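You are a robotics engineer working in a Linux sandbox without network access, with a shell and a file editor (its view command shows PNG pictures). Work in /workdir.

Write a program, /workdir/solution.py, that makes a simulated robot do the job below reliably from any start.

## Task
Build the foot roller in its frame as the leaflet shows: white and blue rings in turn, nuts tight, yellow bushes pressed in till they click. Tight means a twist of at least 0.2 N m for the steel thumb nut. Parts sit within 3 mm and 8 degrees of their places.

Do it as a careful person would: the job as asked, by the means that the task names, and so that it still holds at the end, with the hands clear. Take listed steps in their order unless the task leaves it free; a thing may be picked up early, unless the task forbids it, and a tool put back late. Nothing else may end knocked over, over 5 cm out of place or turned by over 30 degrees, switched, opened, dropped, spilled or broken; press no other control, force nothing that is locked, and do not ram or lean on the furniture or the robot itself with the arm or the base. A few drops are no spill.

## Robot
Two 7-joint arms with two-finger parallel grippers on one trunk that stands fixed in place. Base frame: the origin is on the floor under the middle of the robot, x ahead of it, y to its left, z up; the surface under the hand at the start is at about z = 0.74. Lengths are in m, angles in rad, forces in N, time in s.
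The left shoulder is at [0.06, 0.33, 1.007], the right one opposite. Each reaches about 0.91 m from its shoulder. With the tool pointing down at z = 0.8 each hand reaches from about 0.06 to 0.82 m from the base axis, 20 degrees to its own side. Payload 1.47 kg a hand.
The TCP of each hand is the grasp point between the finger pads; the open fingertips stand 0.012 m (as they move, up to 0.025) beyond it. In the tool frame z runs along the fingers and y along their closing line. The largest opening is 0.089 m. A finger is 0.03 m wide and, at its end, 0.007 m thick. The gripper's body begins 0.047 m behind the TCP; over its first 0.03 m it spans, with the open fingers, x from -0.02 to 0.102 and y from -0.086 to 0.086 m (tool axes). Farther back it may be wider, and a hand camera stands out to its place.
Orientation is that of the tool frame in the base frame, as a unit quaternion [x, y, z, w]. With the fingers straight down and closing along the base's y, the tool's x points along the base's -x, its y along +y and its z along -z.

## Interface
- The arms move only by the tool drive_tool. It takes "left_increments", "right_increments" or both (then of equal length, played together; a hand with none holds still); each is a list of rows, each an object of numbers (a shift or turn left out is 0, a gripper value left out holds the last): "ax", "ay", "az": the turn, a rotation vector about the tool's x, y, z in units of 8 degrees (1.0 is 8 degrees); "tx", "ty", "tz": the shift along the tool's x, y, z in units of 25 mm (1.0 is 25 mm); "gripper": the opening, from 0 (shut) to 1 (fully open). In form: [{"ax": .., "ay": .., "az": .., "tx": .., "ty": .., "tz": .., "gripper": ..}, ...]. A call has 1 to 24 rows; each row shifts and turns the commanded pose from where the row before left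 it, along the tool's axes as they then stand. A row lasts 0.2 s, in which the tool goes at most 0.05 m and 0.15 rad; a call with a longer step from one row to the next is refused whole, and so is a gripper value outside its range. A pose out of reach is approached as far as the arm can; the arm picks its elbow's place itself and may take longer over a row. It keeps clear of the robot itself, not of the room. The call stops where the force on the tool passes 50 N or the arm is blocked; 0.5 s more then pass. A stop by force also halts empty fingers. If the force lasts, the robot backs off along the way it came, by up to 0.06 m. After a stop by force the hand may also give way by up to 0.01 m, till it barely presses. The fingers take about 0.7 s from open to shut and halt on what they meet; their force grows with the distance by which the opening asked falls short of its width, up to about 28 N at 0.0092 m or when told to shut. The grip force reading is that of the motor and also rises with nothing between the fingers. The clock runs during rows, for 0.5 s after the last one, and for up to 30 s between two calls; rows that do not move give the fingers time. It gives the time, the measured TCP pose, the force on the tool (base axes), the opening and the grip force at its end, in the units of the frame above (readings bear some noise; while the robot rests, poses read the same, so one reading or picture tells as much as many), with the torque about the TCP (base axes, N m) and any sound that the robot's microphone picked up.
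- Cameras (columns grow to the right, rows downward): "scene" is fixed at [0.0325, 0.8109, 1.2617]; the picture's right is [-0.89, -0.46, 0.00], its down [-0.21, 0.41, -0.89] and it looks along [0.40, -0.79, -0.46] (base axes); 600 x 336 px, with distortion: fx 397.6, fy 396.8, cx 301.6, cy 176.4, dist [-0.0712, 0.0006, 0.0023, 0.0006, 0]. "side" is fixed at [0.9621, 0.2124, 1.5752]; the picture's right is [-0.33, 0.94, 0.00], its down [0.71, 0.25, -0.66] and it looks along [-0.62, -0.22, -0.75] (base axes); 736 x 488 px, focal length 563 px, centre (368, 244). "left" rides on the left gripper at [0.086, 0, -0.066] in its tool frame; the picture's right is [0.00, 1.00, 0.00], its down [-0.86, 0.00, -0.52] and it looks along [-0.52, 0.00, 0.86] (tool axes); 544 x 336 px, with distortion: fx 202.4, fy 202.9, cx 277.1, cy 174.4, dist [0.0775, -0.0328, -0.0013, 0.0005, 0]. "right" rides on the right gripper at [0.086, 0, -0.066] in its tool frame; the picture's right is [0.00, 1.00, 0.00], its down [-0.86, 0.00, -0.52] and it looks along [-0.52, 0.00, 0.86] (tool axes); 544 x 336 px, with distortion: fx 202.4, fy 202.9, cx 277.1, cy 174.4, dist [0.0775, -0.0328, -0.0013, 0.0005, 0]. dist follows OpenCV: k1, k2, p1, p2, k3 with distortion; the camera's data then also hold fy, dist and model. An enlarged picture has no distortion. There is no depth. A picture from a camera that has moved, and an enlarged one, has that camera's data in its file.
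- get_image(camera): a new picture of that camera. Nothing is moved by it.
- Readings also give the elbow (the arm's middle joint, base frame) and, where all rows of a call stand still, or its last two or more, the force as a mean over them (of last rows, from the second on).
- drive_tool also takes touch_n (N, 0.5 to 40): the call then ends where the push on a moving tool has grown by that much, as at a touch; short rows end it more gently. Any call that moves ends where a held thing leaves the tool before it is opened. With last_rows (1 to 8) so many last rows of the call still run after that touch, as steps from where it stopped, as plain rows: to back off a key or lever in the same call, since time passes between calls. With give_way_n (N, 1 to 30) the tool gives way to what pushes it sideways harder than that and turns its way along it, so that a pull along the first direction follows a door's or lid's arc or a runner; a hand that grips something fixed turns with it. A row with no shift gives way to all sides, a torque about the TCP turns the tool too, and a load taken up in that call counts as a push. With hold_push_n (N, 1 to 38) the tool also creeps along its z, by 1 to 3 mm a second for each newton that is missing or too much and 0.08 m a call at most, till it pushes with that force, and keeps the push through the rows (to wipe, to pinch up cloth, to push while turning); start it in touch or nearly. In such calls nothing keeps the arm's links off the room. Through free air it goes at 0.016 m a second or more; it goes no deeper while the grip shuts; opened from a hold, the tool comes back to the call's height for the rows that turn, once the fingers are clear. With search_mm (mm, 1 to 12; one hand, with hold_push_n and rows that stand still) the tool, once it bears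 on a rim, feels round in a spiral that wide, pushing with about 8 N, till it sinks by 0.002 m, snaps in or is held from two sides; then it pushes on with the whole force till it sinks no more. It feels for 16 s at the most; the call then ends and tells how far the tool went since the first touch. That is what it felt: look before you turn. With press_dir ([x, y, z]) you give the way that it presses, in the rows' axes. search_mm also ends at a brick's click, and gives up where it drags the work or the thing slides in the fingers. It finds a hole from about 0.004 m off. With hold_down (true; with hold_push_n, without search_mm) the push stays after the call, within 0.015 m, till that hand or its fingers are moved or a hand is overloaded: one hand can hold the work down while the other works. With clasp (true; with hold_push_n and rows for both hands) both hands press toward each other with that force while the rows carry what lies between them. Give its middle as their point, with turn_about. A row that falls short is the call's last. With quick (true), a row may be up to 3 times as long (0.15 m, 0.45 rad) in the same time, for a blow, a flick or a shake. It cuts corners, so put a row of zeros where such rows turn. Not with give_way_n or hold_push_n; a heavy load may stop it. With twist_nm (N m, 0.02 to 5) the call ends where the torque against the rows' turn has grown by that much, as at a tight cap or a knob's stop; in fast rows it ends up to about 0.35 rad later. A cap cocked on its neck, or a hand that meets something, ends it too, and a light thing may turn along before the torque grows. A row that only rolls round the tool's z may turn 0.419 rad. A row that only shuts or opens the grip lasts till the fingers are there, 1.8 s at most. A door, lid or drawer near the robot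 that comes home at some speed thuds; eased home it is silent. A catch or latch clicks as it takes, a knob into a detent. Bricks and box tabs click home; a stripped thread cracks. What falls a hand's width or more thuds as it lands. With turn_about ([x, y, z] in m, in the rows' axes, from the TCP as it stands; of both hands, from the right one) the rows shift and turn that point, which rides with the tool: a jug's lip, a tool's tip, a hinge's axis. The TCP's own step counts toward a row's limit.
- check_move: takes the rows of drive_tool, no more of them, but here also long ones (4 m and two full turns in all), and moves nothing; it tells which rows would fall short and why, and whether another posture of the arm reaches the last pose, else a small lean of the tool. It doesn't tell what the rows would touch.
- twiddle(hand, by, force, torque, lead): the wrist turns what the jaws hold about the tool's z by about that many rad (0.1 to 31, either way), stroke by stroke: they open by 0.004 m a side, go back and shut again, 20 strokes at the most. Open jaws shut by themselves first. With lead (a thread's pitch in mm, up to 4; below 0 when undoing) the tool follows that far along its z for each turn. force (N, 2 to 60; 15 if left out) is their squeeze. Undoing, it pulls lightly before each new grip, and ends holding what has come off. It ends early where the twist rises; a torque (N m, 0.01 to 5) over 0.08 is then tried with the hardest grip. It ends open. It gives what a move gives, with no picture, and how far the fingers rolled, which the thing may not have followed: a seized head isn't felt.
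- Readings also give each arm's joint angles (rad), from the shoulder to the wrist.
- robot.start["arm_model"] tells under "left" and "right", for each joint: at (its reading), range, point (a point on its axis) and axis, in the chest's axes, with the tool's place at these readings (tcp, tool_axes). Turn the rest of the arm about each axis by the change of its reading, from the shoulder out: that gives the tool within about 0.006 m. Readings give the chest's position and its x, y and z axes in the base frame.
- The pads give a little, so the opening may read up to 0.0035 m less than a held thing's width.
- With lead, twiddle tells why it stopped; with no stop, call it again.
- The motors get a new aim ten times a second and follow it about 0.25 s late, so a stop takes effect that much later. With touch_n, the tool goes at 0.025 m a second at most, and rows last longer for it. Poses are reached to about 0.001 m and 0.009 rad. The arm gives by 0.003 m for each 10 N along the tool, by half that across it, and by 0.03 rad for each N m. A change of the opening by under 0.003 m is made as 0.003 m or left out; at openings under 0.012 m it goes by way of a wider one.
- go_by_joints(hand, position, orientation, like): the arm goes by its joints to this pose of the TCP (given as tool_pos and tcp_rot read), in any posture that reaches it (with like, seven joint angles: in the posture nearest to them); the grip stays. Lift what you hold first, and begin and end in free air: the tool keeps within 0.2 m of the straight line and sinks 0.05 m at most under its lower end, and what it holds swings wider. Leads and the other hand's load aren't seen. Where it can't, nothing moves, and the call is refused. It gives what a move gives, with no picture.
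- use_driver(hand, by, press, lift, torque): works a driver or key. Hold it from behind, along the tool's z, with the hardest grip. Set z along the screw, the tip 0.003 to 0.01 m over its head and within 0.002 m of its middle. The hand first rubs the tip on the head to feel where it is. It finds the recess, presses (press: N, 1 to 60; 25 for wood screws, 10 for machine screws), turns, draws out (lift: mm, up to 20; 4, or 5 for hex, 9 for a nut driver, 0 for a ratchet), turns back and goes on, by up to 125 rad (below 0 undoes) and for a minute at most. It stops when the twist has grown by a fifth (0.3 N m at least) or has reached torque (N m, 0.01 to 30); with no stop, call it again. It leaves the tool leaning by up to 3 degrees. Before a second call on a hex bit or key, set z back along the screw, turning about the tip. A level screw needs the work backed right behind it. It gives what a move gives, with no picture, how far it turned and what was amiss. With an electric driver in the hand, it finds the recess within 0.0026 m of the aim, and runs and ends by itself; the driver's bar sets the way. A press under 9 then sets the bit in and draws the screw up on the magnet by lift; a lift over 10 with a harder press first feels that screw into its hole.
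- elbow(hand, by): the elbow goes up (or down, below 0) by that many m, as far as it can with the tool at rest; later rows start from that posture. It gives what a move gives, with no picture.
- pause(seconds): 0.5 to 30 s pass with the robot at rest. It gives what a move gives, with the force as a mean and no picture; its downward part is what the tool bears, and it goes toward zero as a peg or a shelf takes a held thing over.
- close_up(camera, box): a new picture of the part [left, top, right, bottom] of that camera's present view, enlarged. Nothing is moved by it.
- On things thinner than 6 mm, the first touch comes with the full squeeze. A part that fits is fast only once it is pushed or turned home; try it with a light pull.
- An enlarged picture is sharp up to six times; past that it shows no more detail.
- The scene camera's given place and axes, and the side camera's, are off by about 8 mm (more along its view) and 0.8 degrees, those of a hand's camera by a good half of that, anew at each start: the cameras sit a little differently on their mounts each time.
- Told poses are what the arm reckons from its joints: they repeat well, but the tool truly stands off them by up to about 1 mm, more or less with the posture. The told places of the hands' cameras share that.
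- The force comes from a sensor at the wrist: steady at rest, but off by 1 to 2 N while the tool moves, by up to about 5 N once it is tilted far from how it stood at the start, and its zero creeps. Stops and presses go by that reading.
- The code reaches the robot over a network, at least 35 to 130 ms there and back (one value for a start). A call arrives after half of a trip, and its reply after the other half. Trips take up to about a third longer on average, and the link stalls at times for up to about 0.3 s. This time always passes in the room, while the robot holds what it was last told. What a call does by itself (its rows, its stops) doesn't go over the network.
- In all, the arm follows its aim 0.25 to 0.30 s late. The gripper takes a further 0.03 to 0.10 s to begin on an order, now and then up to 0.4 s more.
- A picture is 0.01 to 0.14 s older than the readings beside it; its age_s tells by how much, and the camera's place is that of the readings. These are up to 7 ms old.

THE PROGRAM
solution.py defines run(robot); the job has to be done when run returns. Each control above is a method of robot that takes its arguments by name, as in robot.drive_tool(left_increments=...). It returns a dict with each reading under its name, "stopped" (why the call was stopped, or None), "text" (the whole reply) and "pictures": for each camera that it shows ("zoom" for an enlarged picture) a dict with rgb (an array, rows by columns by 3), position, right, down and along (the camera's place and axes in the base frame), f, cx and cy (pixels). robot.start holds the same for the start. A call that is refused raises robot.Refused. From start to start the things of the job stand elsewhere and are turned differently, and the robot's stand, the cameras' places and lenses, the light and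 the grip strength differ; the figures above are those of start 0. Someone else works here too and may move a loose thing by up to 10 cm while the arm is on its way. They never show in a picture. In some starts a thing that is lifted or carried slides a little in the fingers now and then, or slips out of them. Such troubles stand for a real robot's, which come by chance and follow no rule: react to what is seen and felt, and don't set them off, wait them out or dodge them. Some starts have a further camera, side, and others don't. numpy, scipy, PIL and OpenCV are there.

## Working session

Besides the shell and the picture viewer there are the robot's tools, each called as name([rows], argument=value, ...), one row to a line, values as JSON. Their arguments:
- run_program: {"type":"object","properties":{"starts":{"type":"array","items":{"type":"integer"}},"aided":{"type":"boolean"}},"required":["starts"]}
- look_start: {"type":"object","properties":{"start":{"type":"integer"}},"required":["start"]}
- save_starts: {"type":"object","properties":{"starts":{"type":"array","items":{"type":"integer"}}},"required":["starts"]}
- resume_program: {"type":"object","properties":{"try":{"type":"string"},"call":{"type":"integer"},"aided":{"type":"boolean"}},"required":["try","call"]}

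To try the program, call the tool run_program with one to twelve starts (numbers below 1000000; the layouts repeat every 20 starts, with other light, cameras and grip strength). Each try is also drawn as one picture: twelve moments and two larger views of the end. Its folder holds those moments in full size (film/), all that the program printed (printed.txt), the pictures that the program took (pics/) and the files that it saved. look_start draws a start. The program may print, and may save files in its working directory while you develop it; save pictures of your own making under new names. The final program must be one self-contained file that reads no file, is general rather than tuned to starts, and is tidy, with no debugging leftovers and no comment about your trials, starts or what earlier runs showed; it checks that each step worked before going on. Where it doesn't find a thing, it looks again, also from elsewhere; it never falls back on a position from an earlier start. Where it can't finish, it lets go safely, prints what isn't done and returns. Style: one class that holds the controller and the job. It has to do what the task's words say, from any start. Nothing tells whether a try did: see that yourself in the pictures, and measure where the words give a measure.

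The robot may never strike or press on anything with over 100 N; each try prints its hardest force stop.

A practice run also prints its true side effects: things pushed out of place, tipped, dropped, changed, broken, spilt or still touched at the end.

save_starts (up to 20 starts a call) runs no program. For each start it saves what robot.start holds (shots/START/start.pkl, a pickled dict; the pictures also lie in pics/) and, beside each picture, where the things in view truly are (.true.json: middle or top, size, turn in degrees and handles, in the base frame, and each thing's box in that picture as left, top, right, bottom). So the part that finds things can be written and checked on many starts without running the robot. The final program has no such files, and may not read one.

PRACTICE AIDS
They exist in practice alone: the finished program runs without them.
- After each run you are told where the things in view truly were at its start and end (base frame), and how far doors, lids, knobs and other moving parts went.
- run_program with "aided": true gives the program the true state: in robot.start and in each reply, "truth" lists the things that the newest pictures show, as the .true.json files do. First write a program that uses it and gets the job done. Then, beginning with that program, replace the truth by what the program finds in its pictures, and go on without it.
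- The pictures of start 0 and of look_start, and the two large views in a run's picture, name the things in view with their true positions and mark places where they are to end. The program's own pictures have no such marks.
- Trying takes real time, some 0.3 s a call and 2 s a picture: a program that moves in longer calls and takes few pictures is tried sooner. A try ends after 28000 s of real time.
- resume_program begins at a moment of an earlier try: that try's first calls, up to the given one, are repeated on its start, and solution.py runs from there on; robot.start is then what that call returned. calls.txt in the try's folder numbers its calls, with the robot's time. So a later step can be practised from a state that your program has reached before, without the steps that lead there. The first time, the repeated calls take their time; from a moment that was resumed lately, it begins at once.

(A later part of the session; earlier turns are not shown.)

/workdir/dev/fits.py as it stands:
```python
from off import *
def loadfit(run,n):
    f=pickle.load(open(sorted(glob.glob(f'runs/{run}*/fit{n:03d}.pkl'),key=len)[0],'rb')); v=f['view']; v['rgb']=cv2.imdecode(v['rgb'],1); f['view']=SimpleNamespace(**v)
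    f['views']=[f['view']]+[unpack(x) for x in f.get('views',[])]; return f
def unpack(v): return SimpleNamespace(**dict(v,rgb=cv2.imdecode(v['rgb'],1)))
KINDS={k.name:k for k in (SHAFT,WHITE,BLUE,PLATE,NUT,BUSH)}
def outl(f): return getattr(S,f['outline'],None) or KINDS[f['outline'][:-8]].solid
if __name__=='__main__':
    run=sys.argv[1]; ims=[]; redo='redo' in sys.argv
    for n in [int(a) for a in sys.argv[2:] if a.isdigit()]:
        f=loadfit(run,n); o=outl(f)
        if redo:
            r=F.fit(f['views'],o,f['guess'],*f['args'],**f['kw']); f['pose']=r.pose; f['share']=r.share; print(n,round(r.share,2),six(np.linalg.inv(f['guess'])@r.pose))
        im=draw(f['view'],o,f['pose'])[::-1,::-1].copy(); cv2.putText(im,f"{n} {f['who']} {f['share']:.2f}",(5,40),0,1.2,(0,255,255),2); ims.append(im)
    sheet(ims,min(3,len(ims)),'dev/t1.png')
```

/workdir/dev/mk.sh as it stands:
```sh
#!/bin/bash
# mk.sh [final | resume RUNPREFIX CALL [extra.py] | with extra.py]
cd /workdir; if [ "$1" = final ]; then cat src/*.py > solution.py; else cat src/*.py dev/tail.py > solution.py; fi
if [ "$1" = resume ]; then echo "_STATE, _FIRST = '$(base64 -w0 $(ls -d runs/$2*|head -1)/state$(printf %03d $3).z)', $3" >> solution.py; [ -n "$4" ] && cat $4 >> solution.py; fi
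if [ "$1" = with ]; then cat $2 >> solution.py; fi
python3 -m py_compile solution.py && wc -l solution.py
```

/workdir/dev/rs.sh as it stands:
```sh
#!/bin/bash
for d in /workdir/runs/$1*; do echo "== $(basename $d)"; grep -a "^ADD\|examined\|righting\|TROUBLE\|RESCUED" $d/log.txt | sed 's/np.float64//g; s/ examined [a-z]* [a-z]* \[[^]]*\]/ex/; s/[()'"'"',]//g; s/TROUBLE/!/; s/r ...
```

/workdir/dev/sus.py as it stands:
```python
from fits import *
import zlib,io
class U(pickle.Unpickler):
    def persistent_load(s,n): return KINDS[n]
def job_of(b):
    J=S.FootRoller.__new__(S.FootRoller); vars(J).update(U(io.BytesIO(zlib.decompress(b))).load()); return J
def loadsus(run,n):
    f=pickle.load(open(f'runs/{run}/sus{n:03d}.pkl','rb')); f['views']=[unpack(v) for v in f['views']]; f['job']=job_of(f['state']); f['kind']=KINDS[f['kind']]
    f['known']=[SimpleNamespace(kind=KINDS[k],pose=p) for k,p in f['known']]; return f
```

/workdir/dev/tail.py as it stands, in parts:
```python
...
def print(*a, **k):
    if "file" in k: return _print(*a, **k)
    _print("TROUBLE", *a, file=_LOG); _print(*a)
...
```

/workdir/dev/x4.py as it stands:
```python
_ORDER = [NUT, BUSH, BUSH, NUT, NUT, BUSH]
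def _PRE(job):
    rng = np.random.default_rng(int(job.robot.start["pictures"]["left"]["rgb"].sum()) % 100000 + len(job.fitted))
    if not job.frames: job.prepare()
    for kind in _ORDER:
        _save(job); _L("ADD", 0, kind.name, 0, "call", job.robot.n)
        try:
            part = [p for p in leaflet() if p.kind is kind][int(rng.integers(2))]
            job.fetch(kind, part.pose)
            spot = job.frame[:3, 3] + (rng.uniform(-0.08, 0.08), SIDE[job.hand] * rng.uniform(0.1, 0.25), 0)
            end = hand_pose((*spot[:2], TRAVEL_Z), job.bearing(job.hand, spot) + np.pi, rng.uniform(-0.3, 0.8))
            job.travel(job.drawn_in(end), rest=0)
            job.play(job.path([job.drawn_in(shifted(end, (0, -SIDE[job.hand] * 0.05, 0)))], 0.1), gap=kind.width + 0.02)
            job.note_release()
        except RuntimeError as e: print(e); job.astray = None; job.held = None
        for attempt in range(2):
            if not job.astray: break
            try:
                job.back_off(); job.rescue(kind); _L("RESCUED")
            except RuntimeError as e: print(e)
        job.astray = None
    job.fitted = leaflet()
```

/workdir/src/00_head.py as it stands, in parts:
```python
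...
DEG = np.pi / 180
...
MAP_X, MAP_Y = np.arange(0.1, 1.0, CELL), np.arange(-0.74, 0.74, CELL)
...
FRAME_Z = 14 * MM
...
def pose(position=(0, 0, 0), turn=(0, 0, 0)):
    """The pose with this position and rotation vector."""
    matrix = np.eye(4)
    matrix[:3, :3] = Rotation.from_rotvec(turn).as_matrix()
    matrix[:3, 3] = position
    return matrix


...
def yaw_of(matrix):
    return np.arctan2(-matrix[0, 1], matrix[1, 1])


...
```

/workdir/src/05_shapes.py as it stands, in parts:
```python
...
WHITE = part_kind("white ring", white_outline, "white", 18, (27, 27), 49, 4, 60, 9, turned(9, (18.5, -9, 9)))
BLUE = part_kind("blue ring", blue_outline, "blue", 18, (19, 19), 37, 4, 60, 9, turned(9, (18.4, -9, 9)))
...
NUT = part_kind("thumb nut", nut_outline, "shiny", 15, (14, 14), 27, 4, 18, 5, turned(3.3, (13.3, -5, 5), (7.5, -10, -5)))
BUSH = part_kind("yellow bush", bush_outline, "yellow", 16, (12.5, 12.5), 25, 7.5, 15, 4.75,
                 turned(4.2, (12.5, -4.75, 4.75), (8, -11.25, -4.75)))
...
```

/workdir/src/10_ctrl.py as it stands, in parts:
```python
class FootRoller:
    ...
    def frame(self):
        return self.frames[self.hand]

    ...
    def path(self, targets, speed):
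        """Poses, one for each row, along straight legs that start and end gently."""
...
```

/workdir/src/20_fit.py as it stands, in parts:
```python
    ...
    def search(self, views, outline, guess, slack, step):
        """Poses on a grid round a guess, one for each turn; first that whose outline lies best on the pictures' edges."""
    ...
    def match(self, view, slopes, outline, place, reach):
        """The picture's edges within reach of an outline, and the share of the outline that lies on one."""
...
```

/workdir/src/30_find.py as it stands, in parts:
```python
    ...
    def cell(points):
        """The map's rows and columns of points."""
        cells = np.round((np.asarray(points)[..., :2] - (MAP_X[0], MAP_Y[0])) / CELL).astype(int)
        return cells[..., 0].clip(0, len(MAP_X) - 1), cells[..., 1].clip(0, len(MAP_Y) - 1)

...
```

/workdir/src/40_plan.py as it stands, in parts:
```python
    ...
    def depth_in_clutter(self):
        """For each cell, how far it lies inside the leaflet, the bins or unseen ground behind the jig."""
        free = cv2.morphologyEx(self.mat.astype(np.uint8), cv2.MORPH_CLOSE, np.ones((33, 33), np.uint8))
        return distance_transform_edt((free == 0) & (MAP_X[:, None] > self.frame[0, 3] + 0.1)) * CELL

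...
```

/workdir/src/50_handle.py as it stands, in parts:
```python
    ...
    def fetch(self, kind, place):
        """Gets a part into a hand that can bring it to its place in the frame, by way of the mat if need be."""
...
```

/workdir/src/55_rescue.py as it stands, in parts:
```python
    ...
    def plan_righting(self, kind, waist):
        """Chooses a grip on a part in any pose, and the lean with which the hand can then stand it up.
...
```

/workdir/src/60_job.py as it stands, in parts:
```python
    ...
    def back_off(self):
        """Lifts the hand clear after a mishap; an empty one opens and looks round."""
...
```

```bash
cd /workdir && sed -i 's/L\[i+1\]/L[i+2]/g' /tmp/a.py && python3 /tmp/a.py
```

```text
start0 yellow 179 [349.2, -214.2, 744.5] right t6 ('c9.4 yaw82 lean-0.50 put1.00 w25', array([12.,  0., 22.]))
start0 yellow 179 [380.1, -262.5, 744.6] right t5 ('c9.3 yaw-41 lean-0.50 put1.00 w25', array([12.,  0., 24.]))
start0 thumb  177 [562.1, -164.5, 744.4] right t5 None
start3 thumb  177 [462.4, -61.7, 744.9] right t6 ('c9.1 yaw-39 lean-0.50 put1.00 w28', array([12., -0., 24.]))
start3 thumb  178 [429.3, -64.2, 744.7] right t6 ('c9.3 yaw140 lean-0.50 put1.00 w28', array([12., -0., 24.]))
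start3 thumb  178 [431.8, -67.6, 744.8] right t5 ('c9.3 yaw71 lean-0.50 put1.00 w28', array([12., -0., 24.]))
start3 yellow 90 [568.1, -104.1, 752.7] right t4 ('c0.8 yaw-148 lean0.85 put-0.50 w25', array([-8., -0., 20.]))
start3 yellow 178 [426.3, 112.9, 742.6] left t10 None
start3 thumb  179 [390.0, -188.2, 745.3] right t4 ('c9.3 yaw-38 lean-0.50 put1.00 w28', array([12., -0., 24.]))
start3 thumb  180 [362.4, -154.6, 745.4] right t4 ('c9.2 yaw-91 lean-0.50 put1.00 w28', array([12.,  0., 24.]))
start3 thumb  179 [364.4, -145.2, 745.3] right t4 ('c9.2 yaw-128 lean-0.50 put1.00 w28', array([12.,  0., 24.]))
start6 yellow 8 [518.7, -78.3, 752.5] right t8 ('c-2.7 yaw-154 lean-0.00 put-0.07 w27', array([ 8.,  0., 18.]))
start6 yellow 89 [632.1, -188.5, 753.2] right t3 ('c-2.2 yaw114 lean-0.50 put1.00 w25', array([ 4.,  0., 20.]))
start6 yellow 49 [616.7, -176.8, 753.5] right t4 ('c-4.0 yaw-17 lean-0.00 put0.86 w25', array([-8., -0., 18.]))
start6 yellow 48 [526.1, -83.2, 753.6] right t6 ('c18.9 yaw76 lean-0.25 put-0.00 w29', array([ 8.,  0., 18.]))
start10 thumb  86 [563.9, -140.1, 754.4] right t4 ('c17.8 yaw-73 lean-0.00 put-0.00 w17', array([-8.,  0., 18.]))
start10 thumb  89 [500.1, -135.1, 753.4] right t4 ('c-2.2 yaw75 lean-0.50 put1.00 w28', array([ 4.,  0., 20.]))
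start10 yellow 180 [584.0, -69.6, 744.8] right t6 ('c9.2 yaw140 lean-0.50 put1.00 w25', array([12., -0., 24.]))
start10 thumb  179 [477.7, -107.1, 744.7] right t6 ('c9.3 yaw91 lean-0.50 put1.00 w28', array([12.,  0., 24.]))
start10 thumb  179 [478.1, -132.9, 744.9] right t6 ('c9.3 yaw130 lean-0.50 put1.00 w28', array([12.,  0., 24.]))
start10 thumb  178 [495.5, -131.4, 745.0] right t7 ('c9.1 yaw-40 lean-0.50 put1.00 w28', array([12., -0., 24.]))
start10 thumb  178 [511.4, -127.9, 744.9] right t8 ('c9.3 yaw153 lean-0.50 put1.00 w28', array([12.,  0., 24.]))
start10 thumb  178 [511.1, -132.0, 744.6] right t5 ('c9.2 yaw172 lean-0.50 put1.00 w28', array([12.,  0., 24.]))
start10 thumb  74 [494.8, -132.4, 755.9] right t4 ('c-3.5 yaw170 lean-0.25 put1.00 w28', array([-4.,  0., 18.]))
start10 thumb  89 [403.6, -89.9, 754.5] right t5 ('c-2.3 yaw1 lean-0.50 put1.00 w31', array([ 4.,  0., 20.]))
```

```bash
cd /workdir && cat > /tmp/b.py <<'EOF'
import sys; sys.path.insert(0,'/workdir/dev')
from sus import *
from multiprocessing import Pool
fs=sorted(glob.glob('runs/019_start5/state*.z')); J=job_of(open(fs[-3],'rb').read()); J.things=[]; J.hand='right'
print(len(J.fitted),J.frame[:3,3],J.stand[:3,3])
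clut=J.depth_in_clutter(); c=J.cell(J.frame[:3,3])[1]
foot=lambda y: MAP_X[np.argmax((clut[:,J.cell(J.frame[:3,3]+(0,y,0))[1]]>0))]-J.frame[0,3]
cases=[(x,y,t) for x,y in ((0.053,0),(0.053,-0.07),(-0.053,0),(-0.053,-0.07),(0,-0.13),(-0.096,0),(-0.164,0),(foot(-0.05)-0.014,-0.05),(foot(0.05)-0.014,0.05),(0.025,-0.105)) for t in ('inv','rimx','rimy')]
def one(c):
    x,y,t=c; turn={'inv':(np.pi,0,0),'rimx':(0,np.pi/2,0),'rimy':(np.pi/2,0,0)}[t]
    w=pose(J.frame[:3,3]+(x,y,-FRAME_Z+(0.005 if t=='inv' else 0.0135)+0.004*(abs(x)<0.03 and abs(y)<0.11)),turn); out=[]
    for h in ('right','left'):
        J.hand=h; r=J.plan_righting(NUT,w)
        if r: return f"{x:.3f} {y} {t} {h} c{r.cost:.0f} yaw{yaw_of(r.target)/DEG:.0f} lean{np.arcsin(r.target[2,0]):.2f}"
    return f"{x:.3f} {y} {t} NONE"
with Pool(2) as p:
    r=p.map(one,cases)
for i in range(0,len(r),3): print(' | '.join(r[i:i+3]))
EOF
python3 /tmp/b.py
```

```text
14 [0.454 0.05  0.755] [0.326 0.06  0.74 ]
0.053 0 inv right c9 yaw180 lean-0.50 | 0.053 0 rimx right c-2 yaw165 lean-0.50 | 0.053 0 rimy right c18 yaw180 lean-0.25
0.053 -0.07 inv left c10 yaw180 lean-0.25 | 0.053 -0.07 rimx right c-2 yaw165 lean-0.50 | 0.053 -0.07 rimy right c18 yaw180 lean-0.25
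-0.053 0 inv right c9 yaw-0 lean-0.50 | -0.053 0 rimx right c5 yaw-0 lean-0.25 | -0.053 0 rimy right c18 yaw-0 lean-0.50
-0.053 -0.07 inv right c11 yaw-165 lean0.85 | -0.053 -0.07 rimx right c5 yaw-0 lean-0.25 | -0.053 -0.07 rimy right c18 yaw-0 lean-0.25
0.000 -0.13 inv right c10 yaw90 lean-0.50 | 0.000 -0.13 rimx right c18 yaw90 lean-0.25 | 0.000 -0.13 rimy right c-2 yaw90 lean-0.50
-0.096 0 inv right c11 yaw-0 lean-0.25 | -0.096 0 rimx right c3 yaw-0 lean-0.00 | -0.096 0 rimy right c18 yaw-0 lean-0.00
-0.164 0 inv right c10 yaw180 lean-0.25 | -0.164 0 rimx right c-1 yaw180 lean-0.25 | -0.164 0 rimy right c18 yaw-0 lean-0.00
0.186 -0.05 inv NONE | 0.186 -0.05 rimx right c6 yaw-15 lean-0.25 | 0.186 -0.05 rimy right c19 yaw-15 lean-0.25
0.218 0.05 inv NONE | 0.218 0.05 rimx right c6 yaw-0 lean-0.25 | 0.218 0.05 rimy right c19 yaw-0 lean-0.25
0.025 -0.105 inv right c9 yaw135 lean-0.50 | 0.025 -0.105 rimx right c-1 yaw165 lean-0.50 | 0.025 -0.105 rimy right c-3 yaw105 lean-0.50
```

```bash
cd /workdir && python3 - <<'EOF'
s=open('dev/x4.py').read()
s=s.replace('''            job.fetch(kind, part.pose)
''','''            try: job.fetch(kind, part.pose)
            except RuntimeError as e: print(e); job.back_off(); job.fetch(kind, part.pose)
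''').replace("_ORDER = [NUT, BUSH, BUSH, NUT, NUT, BUSH]","_ORDER = [NUT, BUSH, NUT, BLUE, WHITE, BUSH, NUT]")
open('dev/x4.py','w').write(s)
EOF
dev/mk.sh with dev/x4.py
```

```text
1421 solution.py
```

run_program(starts=[3,10,15,18], aided=true)

```text
start 3: the program ran to its end; ended at 1104 s after 484 calls; force stops 0; side effects: fr nut0 on the floor; picture: runs/022_start3/film.png
truly, at the start (base frame, m): hexagon shaft middle [0.375, 0.135, 0.815], turned -90.0 degrees; knobbed ring middle [0.519, 0.286, 0.749], turned -94.0 degrees; ribbed ring middle [0.424, 0.155, 0.749], turned -94.0 degrees; knobbed ring middle [0.44, 0.249, 0.749], turned 54.0 degrees; ribbed ring middle [0.565, -0.049, 0.749], turned 101.0 degrees; knobbed ring middle [0.5, 0.564, 0.749], turned -35.0 degrees; hexagon shaft middle [0.375, 0.065, 0.815], turned -90.0 degrees; ribbed ring middle [0.496, -0.261, 0.749], turned -60.0 degrees; knobbed ring middle [0.369, 0.478, 0.749], turned -21.0 degrees; ribbed ring middle [0.38, -0.289, 0.749], turned 64.0 degrees; knobbed ring middle [0.61, 0.449, 0.749], turned 178.0 degrees; ribbed ring middle [0.493, -0.125, 0.749], turned -105.0 degrees; side plate middle [0.358, 0.287, 0.745], turned 93.0 degrees; flanged bush middle [0.615, -0.101, 0.748], turned -98.0 degrees; steel thumb nut middle [0.47, -0.039, 0.747], turned 105.0 degrees; flanged bush middle [0.417, -0.211, 0.748], turned -110.0 degrees
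truly, at the end (base frame, m): hexagon shaft middle [0.375, 0.135, 0.815], turned -90.0 degrees; knobbed ring middle [0.521, 0.289, 0.749], turned -82.0 degrees; ribbed ring middle [0.424, 0.155, 0.749], turned -94.0 degrees; knobbed ring middle [0.544, 0.247, 0.749], turned -141.0 degrees; ribbed ring middle [0.565, -0.049, 0.749], turned 101.0 degrees; knobbed ring middle [0.5, 0.564, 0.749], turned -35.0 degrees; hexagon shaft middle [0.375, 0.065, 0.815], turned -90.0 degrees; ribbed ring middle [0.496, -0.261, 0.749], turned -60.0 degrees; knobbed ring middle [0.369, 0.478, 0.749], turned -21.0 degrees; ribbed ring middle [0.38, -0.289, 0.749], turned 64.0 degrees; knobbed ring middle [0.61, 0.449, 0.749], turned 178.0 degrees; ribbed ring middle [0.493, -0.125, 0.749], turned -105.0 degrees; side plate middle [0.358, 0.287, 0.745], turned 93.0 degrees; flanged bush middle [0.335, -0.123, 0.748], turned -9.0 degrees; steel thumb nut middle [-0.462, -1.345, 0.014], turned -92.0 degrees; flanged bush middle [0.417, -0.211, 0.748], turned -110.0 degrees
there is no room or reach to grip the blue ring
there is no room or reach to grip the blue ring
the fingers did not close on the fallen thumb nut
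fitted 17 calls 484

start 10: the program ran to its end; ended at 1231 s after 535 calls; force stops 0; side effects: none; picture: runs/022_start10/film.png
truly, at the start (base frame, m): hexagon shaft middle [0.375, 0.085, 0.815], turned -90.0 degrees; knobbed ring middle [0.484, 0.352, 0.749], turned 119.0 degrees; ribbed ring middle [0.471, -0.287, 0.749], turned 61.0 degrees; knobbed ring middle [0.507, 0.527, 0.749], turned 100.0 degrees; ribbed ring middle [0.348, -0.099, 0.749], turned 40.0 degrees; knobbed ring middle [0.486, 0.218, 0.749], turned 41.0 degrees; hexagon shaft middle [0.375, 0.015, 0.815], turned -90.0 degrees; ribbed ring middle [0.733, -0.19, 0.749], turned 111.0 degrees; knobbed ring middle [0.602, 0.11, 0.749], turned 44.0 degrees; ribbed ring middle [0.322, 0.06, 0.749], turned 142.0 degrees; knobbed ring middle [0.347, 0.436, 0.749], turned -128.0 degrees; ribbed ring middle [0.556, -0.113, 0.749], turned -158.0 degrees; side plate middle [0.343, 0.258, 0.745], turned 97.0 degrees; flanged bush middle [0.627, -0.002, 0.748], turned 41.0 degrees; steel thumb nut middle [0.374, -0.266, 0.747], turned -90.0 degrees; flanged bush middle [0.652, -0.324, 0.748], turned 24.0 degrees
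truly, at the end (base frame, m): hexagon shaft middle [0.375, 0.085, 0.815], turned -90.0 degrees; knobbed ring middle [0.484, 0.352, 0.749], turned 119.0 degrees; ribbed ring middle [0.471, -0.287, 0.749], turned 61.0 degrees; knobbed ring middle [0.507, 0.527, 0.749], turned 100.0 degrees; ribbed ring middle [0.348, -0.099, 0.749], turned 39.0 degrees; knobbed ring middle [0.486, 0.219, 0.749], turned 41.0 degrees; hexagon shaft middle [0.375, 0.015, 0.815], turned -90.0 degrees; ribbed ring middle [0.733, -0.19, 0.749], turned 111.0 degrees; knobbed ring middle [0.627, 0.123, 0.749], turned -149.0 degrees; ribbed ring middle [0.434, -0.133, 0.749], turned -146.0 degrees; knobbed ring middle [0.347, 0.436, 0.749], turned -128.0 degrees; ribbed ring middle [0.581, -0.155, 0.749], turned 134.0 degrees; side plate middle [0.343, 0.258, 0.745], turned 97.0 degrees; flanged bush middle [0.488, -0.2, 0.748], turned 134.0 degrees; steel thumb nut middle [0.374, -0.266, 0.747], turned -90.0 degrees; flanged bush middle [0.652, -0.324, 0.748], turned 24.0 degrees
fitted 17 calls 535

start 15: the program ran to its end; ended at 1189 s after 509 calls; force stops 0; side effects: none; picture: runs/022_start15/film.png
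truly, at the start (base frame, m): hexagon shaft middle [0.375, 0.135, 0.815], turned -90.0 degrees; knobbed ring middle [0.366, 0.289, 0.749], turned 59.0 degrees; ribbed ring middle [0.459, -0.075, 0.749], turned 60.0 degrees; knobbed ring middle [0.573, 0.309, 0.749], turned -38.0 degrees; ribbed ring middle [0.431, -0.358, 0.749], turned -29.0 degrees; knobbed ring middle [0.53, 0.395, 0.749], turned -149.0 degrees; hexagon shaft middle [0.375, 0.065, 0.815], turned -90.0 degrees; ribbed ring middle [0.368, -0.127, 0.749], turned -65.0 degrees; knobbed ring middle [0.462, 0.303, 0.749], turned -179.0 degrees; ribbed ring middle [0.457, -0.23, 0.749], turned 105.0 degrees; knobbed ring middle [0.639, 0.446, 0.749], turned 138.0 degrees; ribbed ring middle [0.604, -0.001, 0.749], turned 97.0 degrees; side plate middle [0.403, 0.435, 0.745], turned 94.0 degrees; flanged bush middle [0.583, 0.197, 0.748], turned -32.0 degrees; steel thumb nut middle [0.588, -0.09, 0.747], turned 77.0 degrees; flanged bush middle [0.372, 0.224, 0.748], turned 4.0 degrees
truly, at the end (base frame, m): hexagon shaft middle [0.375, 0.135, 0.815], turned -90.0 degrees; knobbed ring middle [0.366, 0.289, 0.749], turned 59.0 degrees; ribbed ring middle [0.459, -0.075, 0.749], turned 60.0 degrees; knobbed ring middle [0.573, 0.309, 0.749], turned -38.0 degrees; ribbed ring middle [0.431, -0.358, 0.749], turned -29.0 degrees; knobbed ring middle [0.53, 0.395, 0.749], turned -149.0 degrees; hexagon shaft middle [0.375, 0.065, 0.815], turned -90.0 degrees; ribbed ring middle [0.368, -0.127, 0.749], turned -65.0 degrees; knobbed ring middle [0.669, 0.368, 0.749], turned 39.0 degrees; ribbed ring middle [0.457, -0.23, 0.749], turned 105.0 degrees; knobbed ring middle [0.639, 0.446, 0.749], turned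 138.0 degrees; ribbed ring middle [0.514, -0.067, 0.749], turned 92.0 degrees; side plate middle [0.403, 0.435, 0.745], turned 94.0 degrees; flanged bush middle [0.499, 0.492, 0.748], turned -123.0 degrees; steel thumb nut middle [0.57, -0.104, 0.747], turned -80.0 degrees; flanged bush middle [0.483, 0.3, 0.748], turned 86.0 degrees
the yellow bush is no longer where it was
fitted 17 calls 509

start 18: the program ran to its end; ended at 724 s after 328 calls; force stops 0; side effects: none; picture: runs/022_start18/film.png
truly, at the start (base frame, m): hexagon shaft middle [0.425, 0.085, 0.815], turned -90.0 degrees; knobbed ring middle [0.498, 0.43, 0.749], turned -122.0 degrees; ribbed ring middle [0.606, 0.227, 0.749], turned -147.0 degrees; knobbed ring middle [0.435, 0.271, 0.749], turned -171.0 degrees; ribbed ring middle [0.38, -0.074, 0.749], turned -141.0 degrees; knobbed ring middle [0.551, 0.327, 0.749], turned -119.0 degrees; hexagon shaft middle [0.425, 0.015, 0.815], turned -90.0 degrees; ribbed ring middle [0.481, -0.229, 0.749], turned 159.0 degrees; knobbed ring middle [0.464, 0.176, 0.749], turned 178.0 degrees; ribbed ring middle [0.555, -0.276, 0.749], turned 104.0 degrees; knobbed ring middle [0.616, 0.422, 0.749], turned -126.0 degrees; ribbed ring middle [0.446, -0.345, 0.749], turned 99.0 degrees; side plate middle [0.383, 0.411, 0.745], turned -70.0 degrees; flanged bush middle [0.472, -0.15, 0.748], turned 83.0 degrees; steel thumb nut middle [0.672, -0.266, 0.747], turned 71.0 degrees; flanged bush middle [0.475, -0.074, 0.748], turned 110.0 degrees
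truly, at the end (base frame, m): hexagon shaft middle [0.425, 0.085, 0.815], turned -90.0 degrees; knobbed ring middle [0.498, 0.43, 0.749], turned -122.0 degrees; ribbed ring middle [0.761, 0.29, 0.749], turned -168.0 degrees; knobbed ring middle [0.435, 0.271, 0.749], turned -171.0 degrees; ribbed ring middle [0.38, -0.074, 0.749], turned -141.0 degrees; knobbed ring middle [0.553, 0.328, 0.749], turned -116.0 degrees; hexagon shaft middle [0.425, 0.015, 0.815], turned -90.0 degrees; ribbed ring middle [0.481, -0.229, 0.749], turned 159.0 degrees; knobbed ring middle [0.638, 0.28, 0.749], turned 132.0 degrees; ribbed ring middle [0.555, -0.276, 0.749], turned 104.0 degrees; knobbed ring middle [0.616, 0.422, 0.749], turned -126.0 degrees; ribbed ring middle [0.446, -0.345, 0.749], turned 99.0 degrees; side plate middle [0.383, 0.411, 0.745], turned -70.0 degrees; flanged bush middle [0.472, -0.15, 0.748], turned 83.0 degrees; steel thumb nut middle [0.64, 0.037, 0.754], turned -14.0 degrees; flanged bush middle [0.544, -0.199, 0.748], turned 71.0 degrees
fitted 17 calls 328
```

```bash
cd /workdir && dev/rs.sh 022 520 | sed 's/ \[ \[[^]]*\] \([0-9]*\)\]/ T\1/g; s/ \[\]//g; s/ \[[a-z]* \[[^]]*\] \([0-9]*\)\]/ T\1/g; s/RESCUED/OK/; s/ 0 call//'; grep -a -B9 -A3 "did not close on the fallen" runs/022_start3/log.txt | grep -v things | cut -c1-220;  grep -a -B4 -m1 "no room or reach" runs/022_start3/log.txt | cut -c1-420
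```

```text
== 022_start10
|ADD thumb nut 51|ex 179 [610.2 -118.8 744.2] -1.1| rt right 9.45 [609.9 -119.6 770.7] yaw72 lean-0.50 put1.00|ex 2 [606.2 -89.3 750.2] -0.1|OK
ADD yellow bush 118|ex 178 [735.1 -151.5 744.5] -0.6 T180| rt right 9.52 [735.0 -152.3 771.1] yaw85 lean-0.50 put1.00|ex 75 [656.4 -149.8 753.5] 0.2 T74| rt right -2.58 [656.8 -149.5 771.7] yaw-147 lean-0.25 put1.00|ex 1 [658.3 -146.1 750.8] -0.7 T0|OK
ADD thumb nut 213|ex 179 [313.3 -135.4 745.2] -0.1| rt right 9.13 [313.8 -134.8 771.8] yaw-132 lean-0.50 put1.00|ex 8 [356.9 -195.8 750.1] -1.0|OK
ADD blue ring 284|ex 24 [459.1 -54.2 756.0] 0.1 T21| rt right -3.2 [447.2 -55.1 770.5] yaw4 lean-0.25 put0.16|ex 6 [435.1 -132.8 749.9] -1.2 T0|OK
ADD white ring 365|ex 3 [569.9 128.3 746.9] -1.9 T0| rt left -3.2 [577.6 130.3 764.2] yaw-165 lean-0.00 put0.04|ex 4 [626.7 123.2 747.2] -1.9 T0|OK
ADD yellow bush 432|ex 178 [374.2 -72.4 745.1] -0.1 T180| rt right 9.45 [373.9 -73.2 771.7] yaw68 lean-0.50 put1.00|ex 2 [479.8 -200.0 751.2] -0.3 T0|OK
ADD thumb nut 500|ex 8 [452.9 -218.9 750.4] -0.6|OK|

== 022_start15
|ADD thumb nut 50|ex 179 [445.8 83.0 744.0] -1.6| rt right 9.57 [446.7 83.0 770.6] yaw-175 lean-0.50 put1.00|ex 2 [364.3 -58.4 749.8] -0.8|OK
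ADD yellow bush 116|! the yellow bush is no longer where it was|ex 150 [383.9 323.9 749.4] -0.5 T149| rt left 5.47 [382.7 320.8 772.3] yaw67 lean-0.50 put1.00|ex 48 [478.8 468.5 752.1] -0.9 T49| rt left -4.03 [486.8 468.5 769.9] yaw-179 lean-0.00 put0.83|ex 1 [499.3 491.4 750.5] -0.5 T0|OK
ADD thumb nut 220|ex 179 [570.9 -41.2 744.3] -1.4 T180| rt right 9.61 [570.6 -41.9 770.8] yaw64 lean-0.50 put1.00|ex 7 [570.6 -104.5 749.9] -1.2 T0|OK
ADD blue ring 287|ex False|ex False|ex 12 [456.3 -227.6 752.1] -0.8 T0|OK
ADD white ring 371|ex 4 [668.6 367.0 748.7] -1.0 T180|OK
ADD yellow bush 408|ex 49 [489.2 304.5 752.1] -0.9 T49| rt left -4.02 [483.1 299.2 769.9] yaw41 lean-0.00 put0.86|ex 1 [483.7 299.2 750.4] -0.5 T0|OK
ADD thumb nut 473|ex 3 [308.7 1.2 749.9] -0.8|OK|

== 022_start18
|ADD thumb nut 48|ex 3 [458.8 -65.1 750.6] -1.0 [ [0.46 -0.065 0.747] 0 flange [0.484 -0.076 0.748] 0]|OK
ADD yellow bush 83|ex 1 [632.2 -115.1 751.6] -1.0 T0|OK
ADD thumb nut 117|ex 4 [614.8 -91.9 750.7] -1.1 [ [0.615 -0.092 0.747] 0 flange [0.633 -0.115 0.748] 0]|OK
ADD blue ring 159|ex 6 [760.8 289.3 748.3] -1.9 T180|OK
ADD white ring 194|ex 3 [638.5 279.3 747.7] -1.4 T0|OK
ADD yellow bush 228|ex 1 [543.3 -199.1 751.8] -0.8 T0|OK
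ADD thumb nut 263|ex 12 [554.2 79.6 762.0] 9.4| rt right -2.13 [556.1 81.0 784.9] yaw-143 lean0.25 put0.43|ex 5 [662.4 -96.1 753.2] 1.3|OK|

== 022_start3
|ADD thumb nut 48|ex False|ex False|ex 11 [504.3 131.0 759.5] 9.7| rt left -2.3 [502.5 132.6 782.4] yaw139 lean-0.25 put-0.11|ex 5 [611.4 64.5 750.3] 1.2|OK
ADD yellow bush 136|ex 180 [550.6 -110.5 744.8] -0.1 T180| rt right 9.2 [551.5 -110.7 771.4] yaw172 lean-0.50 put1.00|ex 0 [558.8 -128.4 751.1] -0.3 T0|OK
ADD thumb nut 201|ex 179 [443.7 -30.3 744.3] -0.9| rt right 9.37 [443.7 -31.1 770.8] yaw90 lean-0.50 put1.00|ex 2 [384.7 -43.9 750.2] -0.1|OK
ADD blue ring 279|! there is no room or reach to grip the blue ring|! there is no room or reach to grip the blue ring
ADD white ring 289|ex 5 [542.0 248.0 747.2] -1.8 T180|OK
ADD yellow bush 323|ex 179 [374.5 -2.9 744.7] -0.3 T180| rt right 9.3 [374.5 -3.8 771.3] yaw92 lean-0.50 put1.00|ex 1 [334.9 -123.2 751.5] 0.1 T0|OK
ADD thumb nut 390|ex 16 [683.6 15.6 752.0] 0.3| rt right -3.09 [678.8 16.0 771.0] yaw-5 lean-0.25 put0.03|! the fingers did not close on the fallen thumb nut|ex 21 [683.9 15.6 752.3] 0.2| rt right -3.16 [679.0 16.3 771.3] yaw-8 lean-0.25 put0.11|ex 2 [609.5 -117.0 750.1] -0.2|OK|

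 fit102 examine thumb_nut 0.66 d[1.6, -0.4, -0.0, -1.3, -15.9, 0.0] at[683.6, 15.6, 752.0] tilt16 [0.63, 0.69, 0.64, 0.76] []
 examined thumb nut [682.0, 16.0, 752.0] (16, [683.6, 15.6, 752.0], np.float64(0.3), [])
STAND_UP ['thumb nut'] call 424
 righting right (np.float64(-3.09), [678.8, 16.0, 771.0], 'yaw-5 lean-0.25 put0.03')
  #425 drive r t965 r24  p[634.1, 15.8, 940.3] F[-0.3, 0.1, 0.2] M[-0.01, -0.04, -0.02] g40.0 q[0.4, 0.6, 0.3, 1.4, -0.4, 1.0, -2.3] 
  #426 drive r t967 r9  p[679.1, 16.7, 821.4] F[-0.7, 0.1, 0.4] M[-0.02, -0.08, -0.02] g40.0 q[0.4, 0.9, 0.2, 1.3, -0.4, 0.9, -2.3] 
  #427 drive r t970 r15 {'touch_n': 5} p[678.4, 17.0, 786.2] F[-0.8, 0.4, 0.5] M[-0.03, -0.1, -0.04] g40.0 q[0.4, 0.9, 0.2, 1.3, -0.4, 0.8, -2.3] stopped in row 12 (right hand): the force on the tool changed by as much a
  #428 drive r t971 r2  p[678.0, 16.0, 788.3] F[-0.4, 0.0, 0.1] M[0.01, -0.04, -0.01] g40.0 q[0.4, 0.9, 0.2, 1.3, -0.4, 0.8, -2.3] 
  #429 drive r t973 r1  p[677.9, 16.0, 788.2] F[-0.4, 0.1, 0.3] M[-0.01, -0.04, -0.01] g0.0 q[0.4, 0.9, 0.2, 1.3, -0.4, 0.8, -2.3] 
TROUBLE the fingers did not close on the fallen thumb nut
  #430 drive r t975 r7  p[678.3, 16.6, 939.8] F[-0.3, -0.3, 0.1] M[0.05, -0.03, 0.0] g0.0 q[0.4, 0.7, 0.2, 1.1, -0.4, 1.1, -2.4] 
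  #431 drive r t977 r3  p[678.5, 16.5, 939.8] F[-0.4, 0.2, 0.0] M[-0.01, -0.06, -0.01] g88.8 q[0.4, 0.7, 0.2, 1.1, -0.4, 1.1, -2.3] 
  #280 drive r t664 r11  p[330.2, -520.2, 1030.6] F[-0.1, 0.0, 0.0] M[-0.02, -0.05, 0.0] g88.8 q[0.2, -0.7, -0.6, 2.3, -0.4, 1.4, -1.0] 
  #281 drive l t667 r12  p[369.5, 182.1, 939.8] F[0.4, 0.1, 0.3] M[-0.01, 0.09, -0.01] g88.3 q[0.3, -0.6, 0.2, 2.8, 0.2, 0.7, -0.1] 
 things sh200(376,65) sh200(376,135) wh95(498,564) ye200(559,-128) to66(608,112) wh95(608,448) wh78(692,-154) to57(608,78) bl91(564,-48) bl97(380,-290) bl98(494,-124) bl98(496,-260) ye85(418,-210) th200(385,-44) to80(358,286) wh95(368,480) wh97(440,250) wh98(518,286) bl95(424,156) th77(598,428)
 fit71 locate blue 0.99 d[-0.5, -0.4, -2.0, 0.0, 0.0, 27.5] at[423.5, 155.6, 756.0]
TROUBLE there is no room or reach to grip the blue ring
```

```bash
cd /workdir && python3 - <<'EOF'
import re,glob,collections
res=collections.defaultdict(list)
for f in sorted(glob.glob('runs/02[12]*/log.txt')):
    best=[]
    for l in open(f,errors='ignore'):
        if m:=re.match(r' fit\d+ examine (\S+) ([\d.]+) .*at(\[.*?\]) tilt(\d+)',l): best.append((float(m[2]),eval(m[3]),int(m[4])))
        if l.startswith(' examined'):
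            k=l.split()[1]
            if 'False' in l: res[k+' none'].append(max(best)[0] if best else 0)
            else:
                pos=eval(re.search(r'\(\d+, (\[.*?\])',l)[1]); b=max(x for x in best if x[1]==pos)
                res[k+(' up' if b[2]<30 else ' inv' if b[2]>150 else ' side')].append(b[0])
            best=[]
for k in sorted(res): v=sorted(res[k]); print(k,len(v),v[:12],v[-1])
import cv2,numpy as np
cv2.imwrite('dev/t1.png',np.hstack([cv2.imread(sorted(glob.glob(f'runs/022_start{n}/film/*'))[-1]) for n in (3,18)]))
EOF
```

```text
blue inv 3 [0.41, 0.47, 0.53] 0.53
blue none 2 [0.31, 0.49] 0.49
blue up 1 [0.52] 0.52
thumb inv 37 [0.72, 0.73, 0.73, 0.73, 0.74, 0.74, 0.74, 0.74, 0.75, 0.75, 0.75, 0.75] 0.79
thumb none 4 [0.34, 0.34, 0.36, 0.38] 0.38
thumb side 4 [0.76, 0.79, 0.84, 0.87] 0.87
thumb up 25 [0.52, 0.52, 0.53, 0.55, 0.59, 0.61, 0.61, 0.62, 0.62, 0.63, 0.63, 0.63] 0.69
white inv 2 [0.6, 0.73] 0.73
white up 3 [0.6, 0.63, 0.71] 0.71
yellow inv 10 [0.81, 0.85, 0.9, 0.9, 0.92, 0.94, 0.94, 0.95, 0.96, 0.98] 0.98
yellow side 9 [0.81, 0.82, 0.86, 0.89, 0.9, 0.92, 0.93, 0.94, 0.98] 0.98
yellow up 16 [0.94, 0.95, 0.96, 0.96, 0.96, 0.97, 0.97, 0.97, 0.98, 0.98, 0.98, 0.98] 0.99
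```

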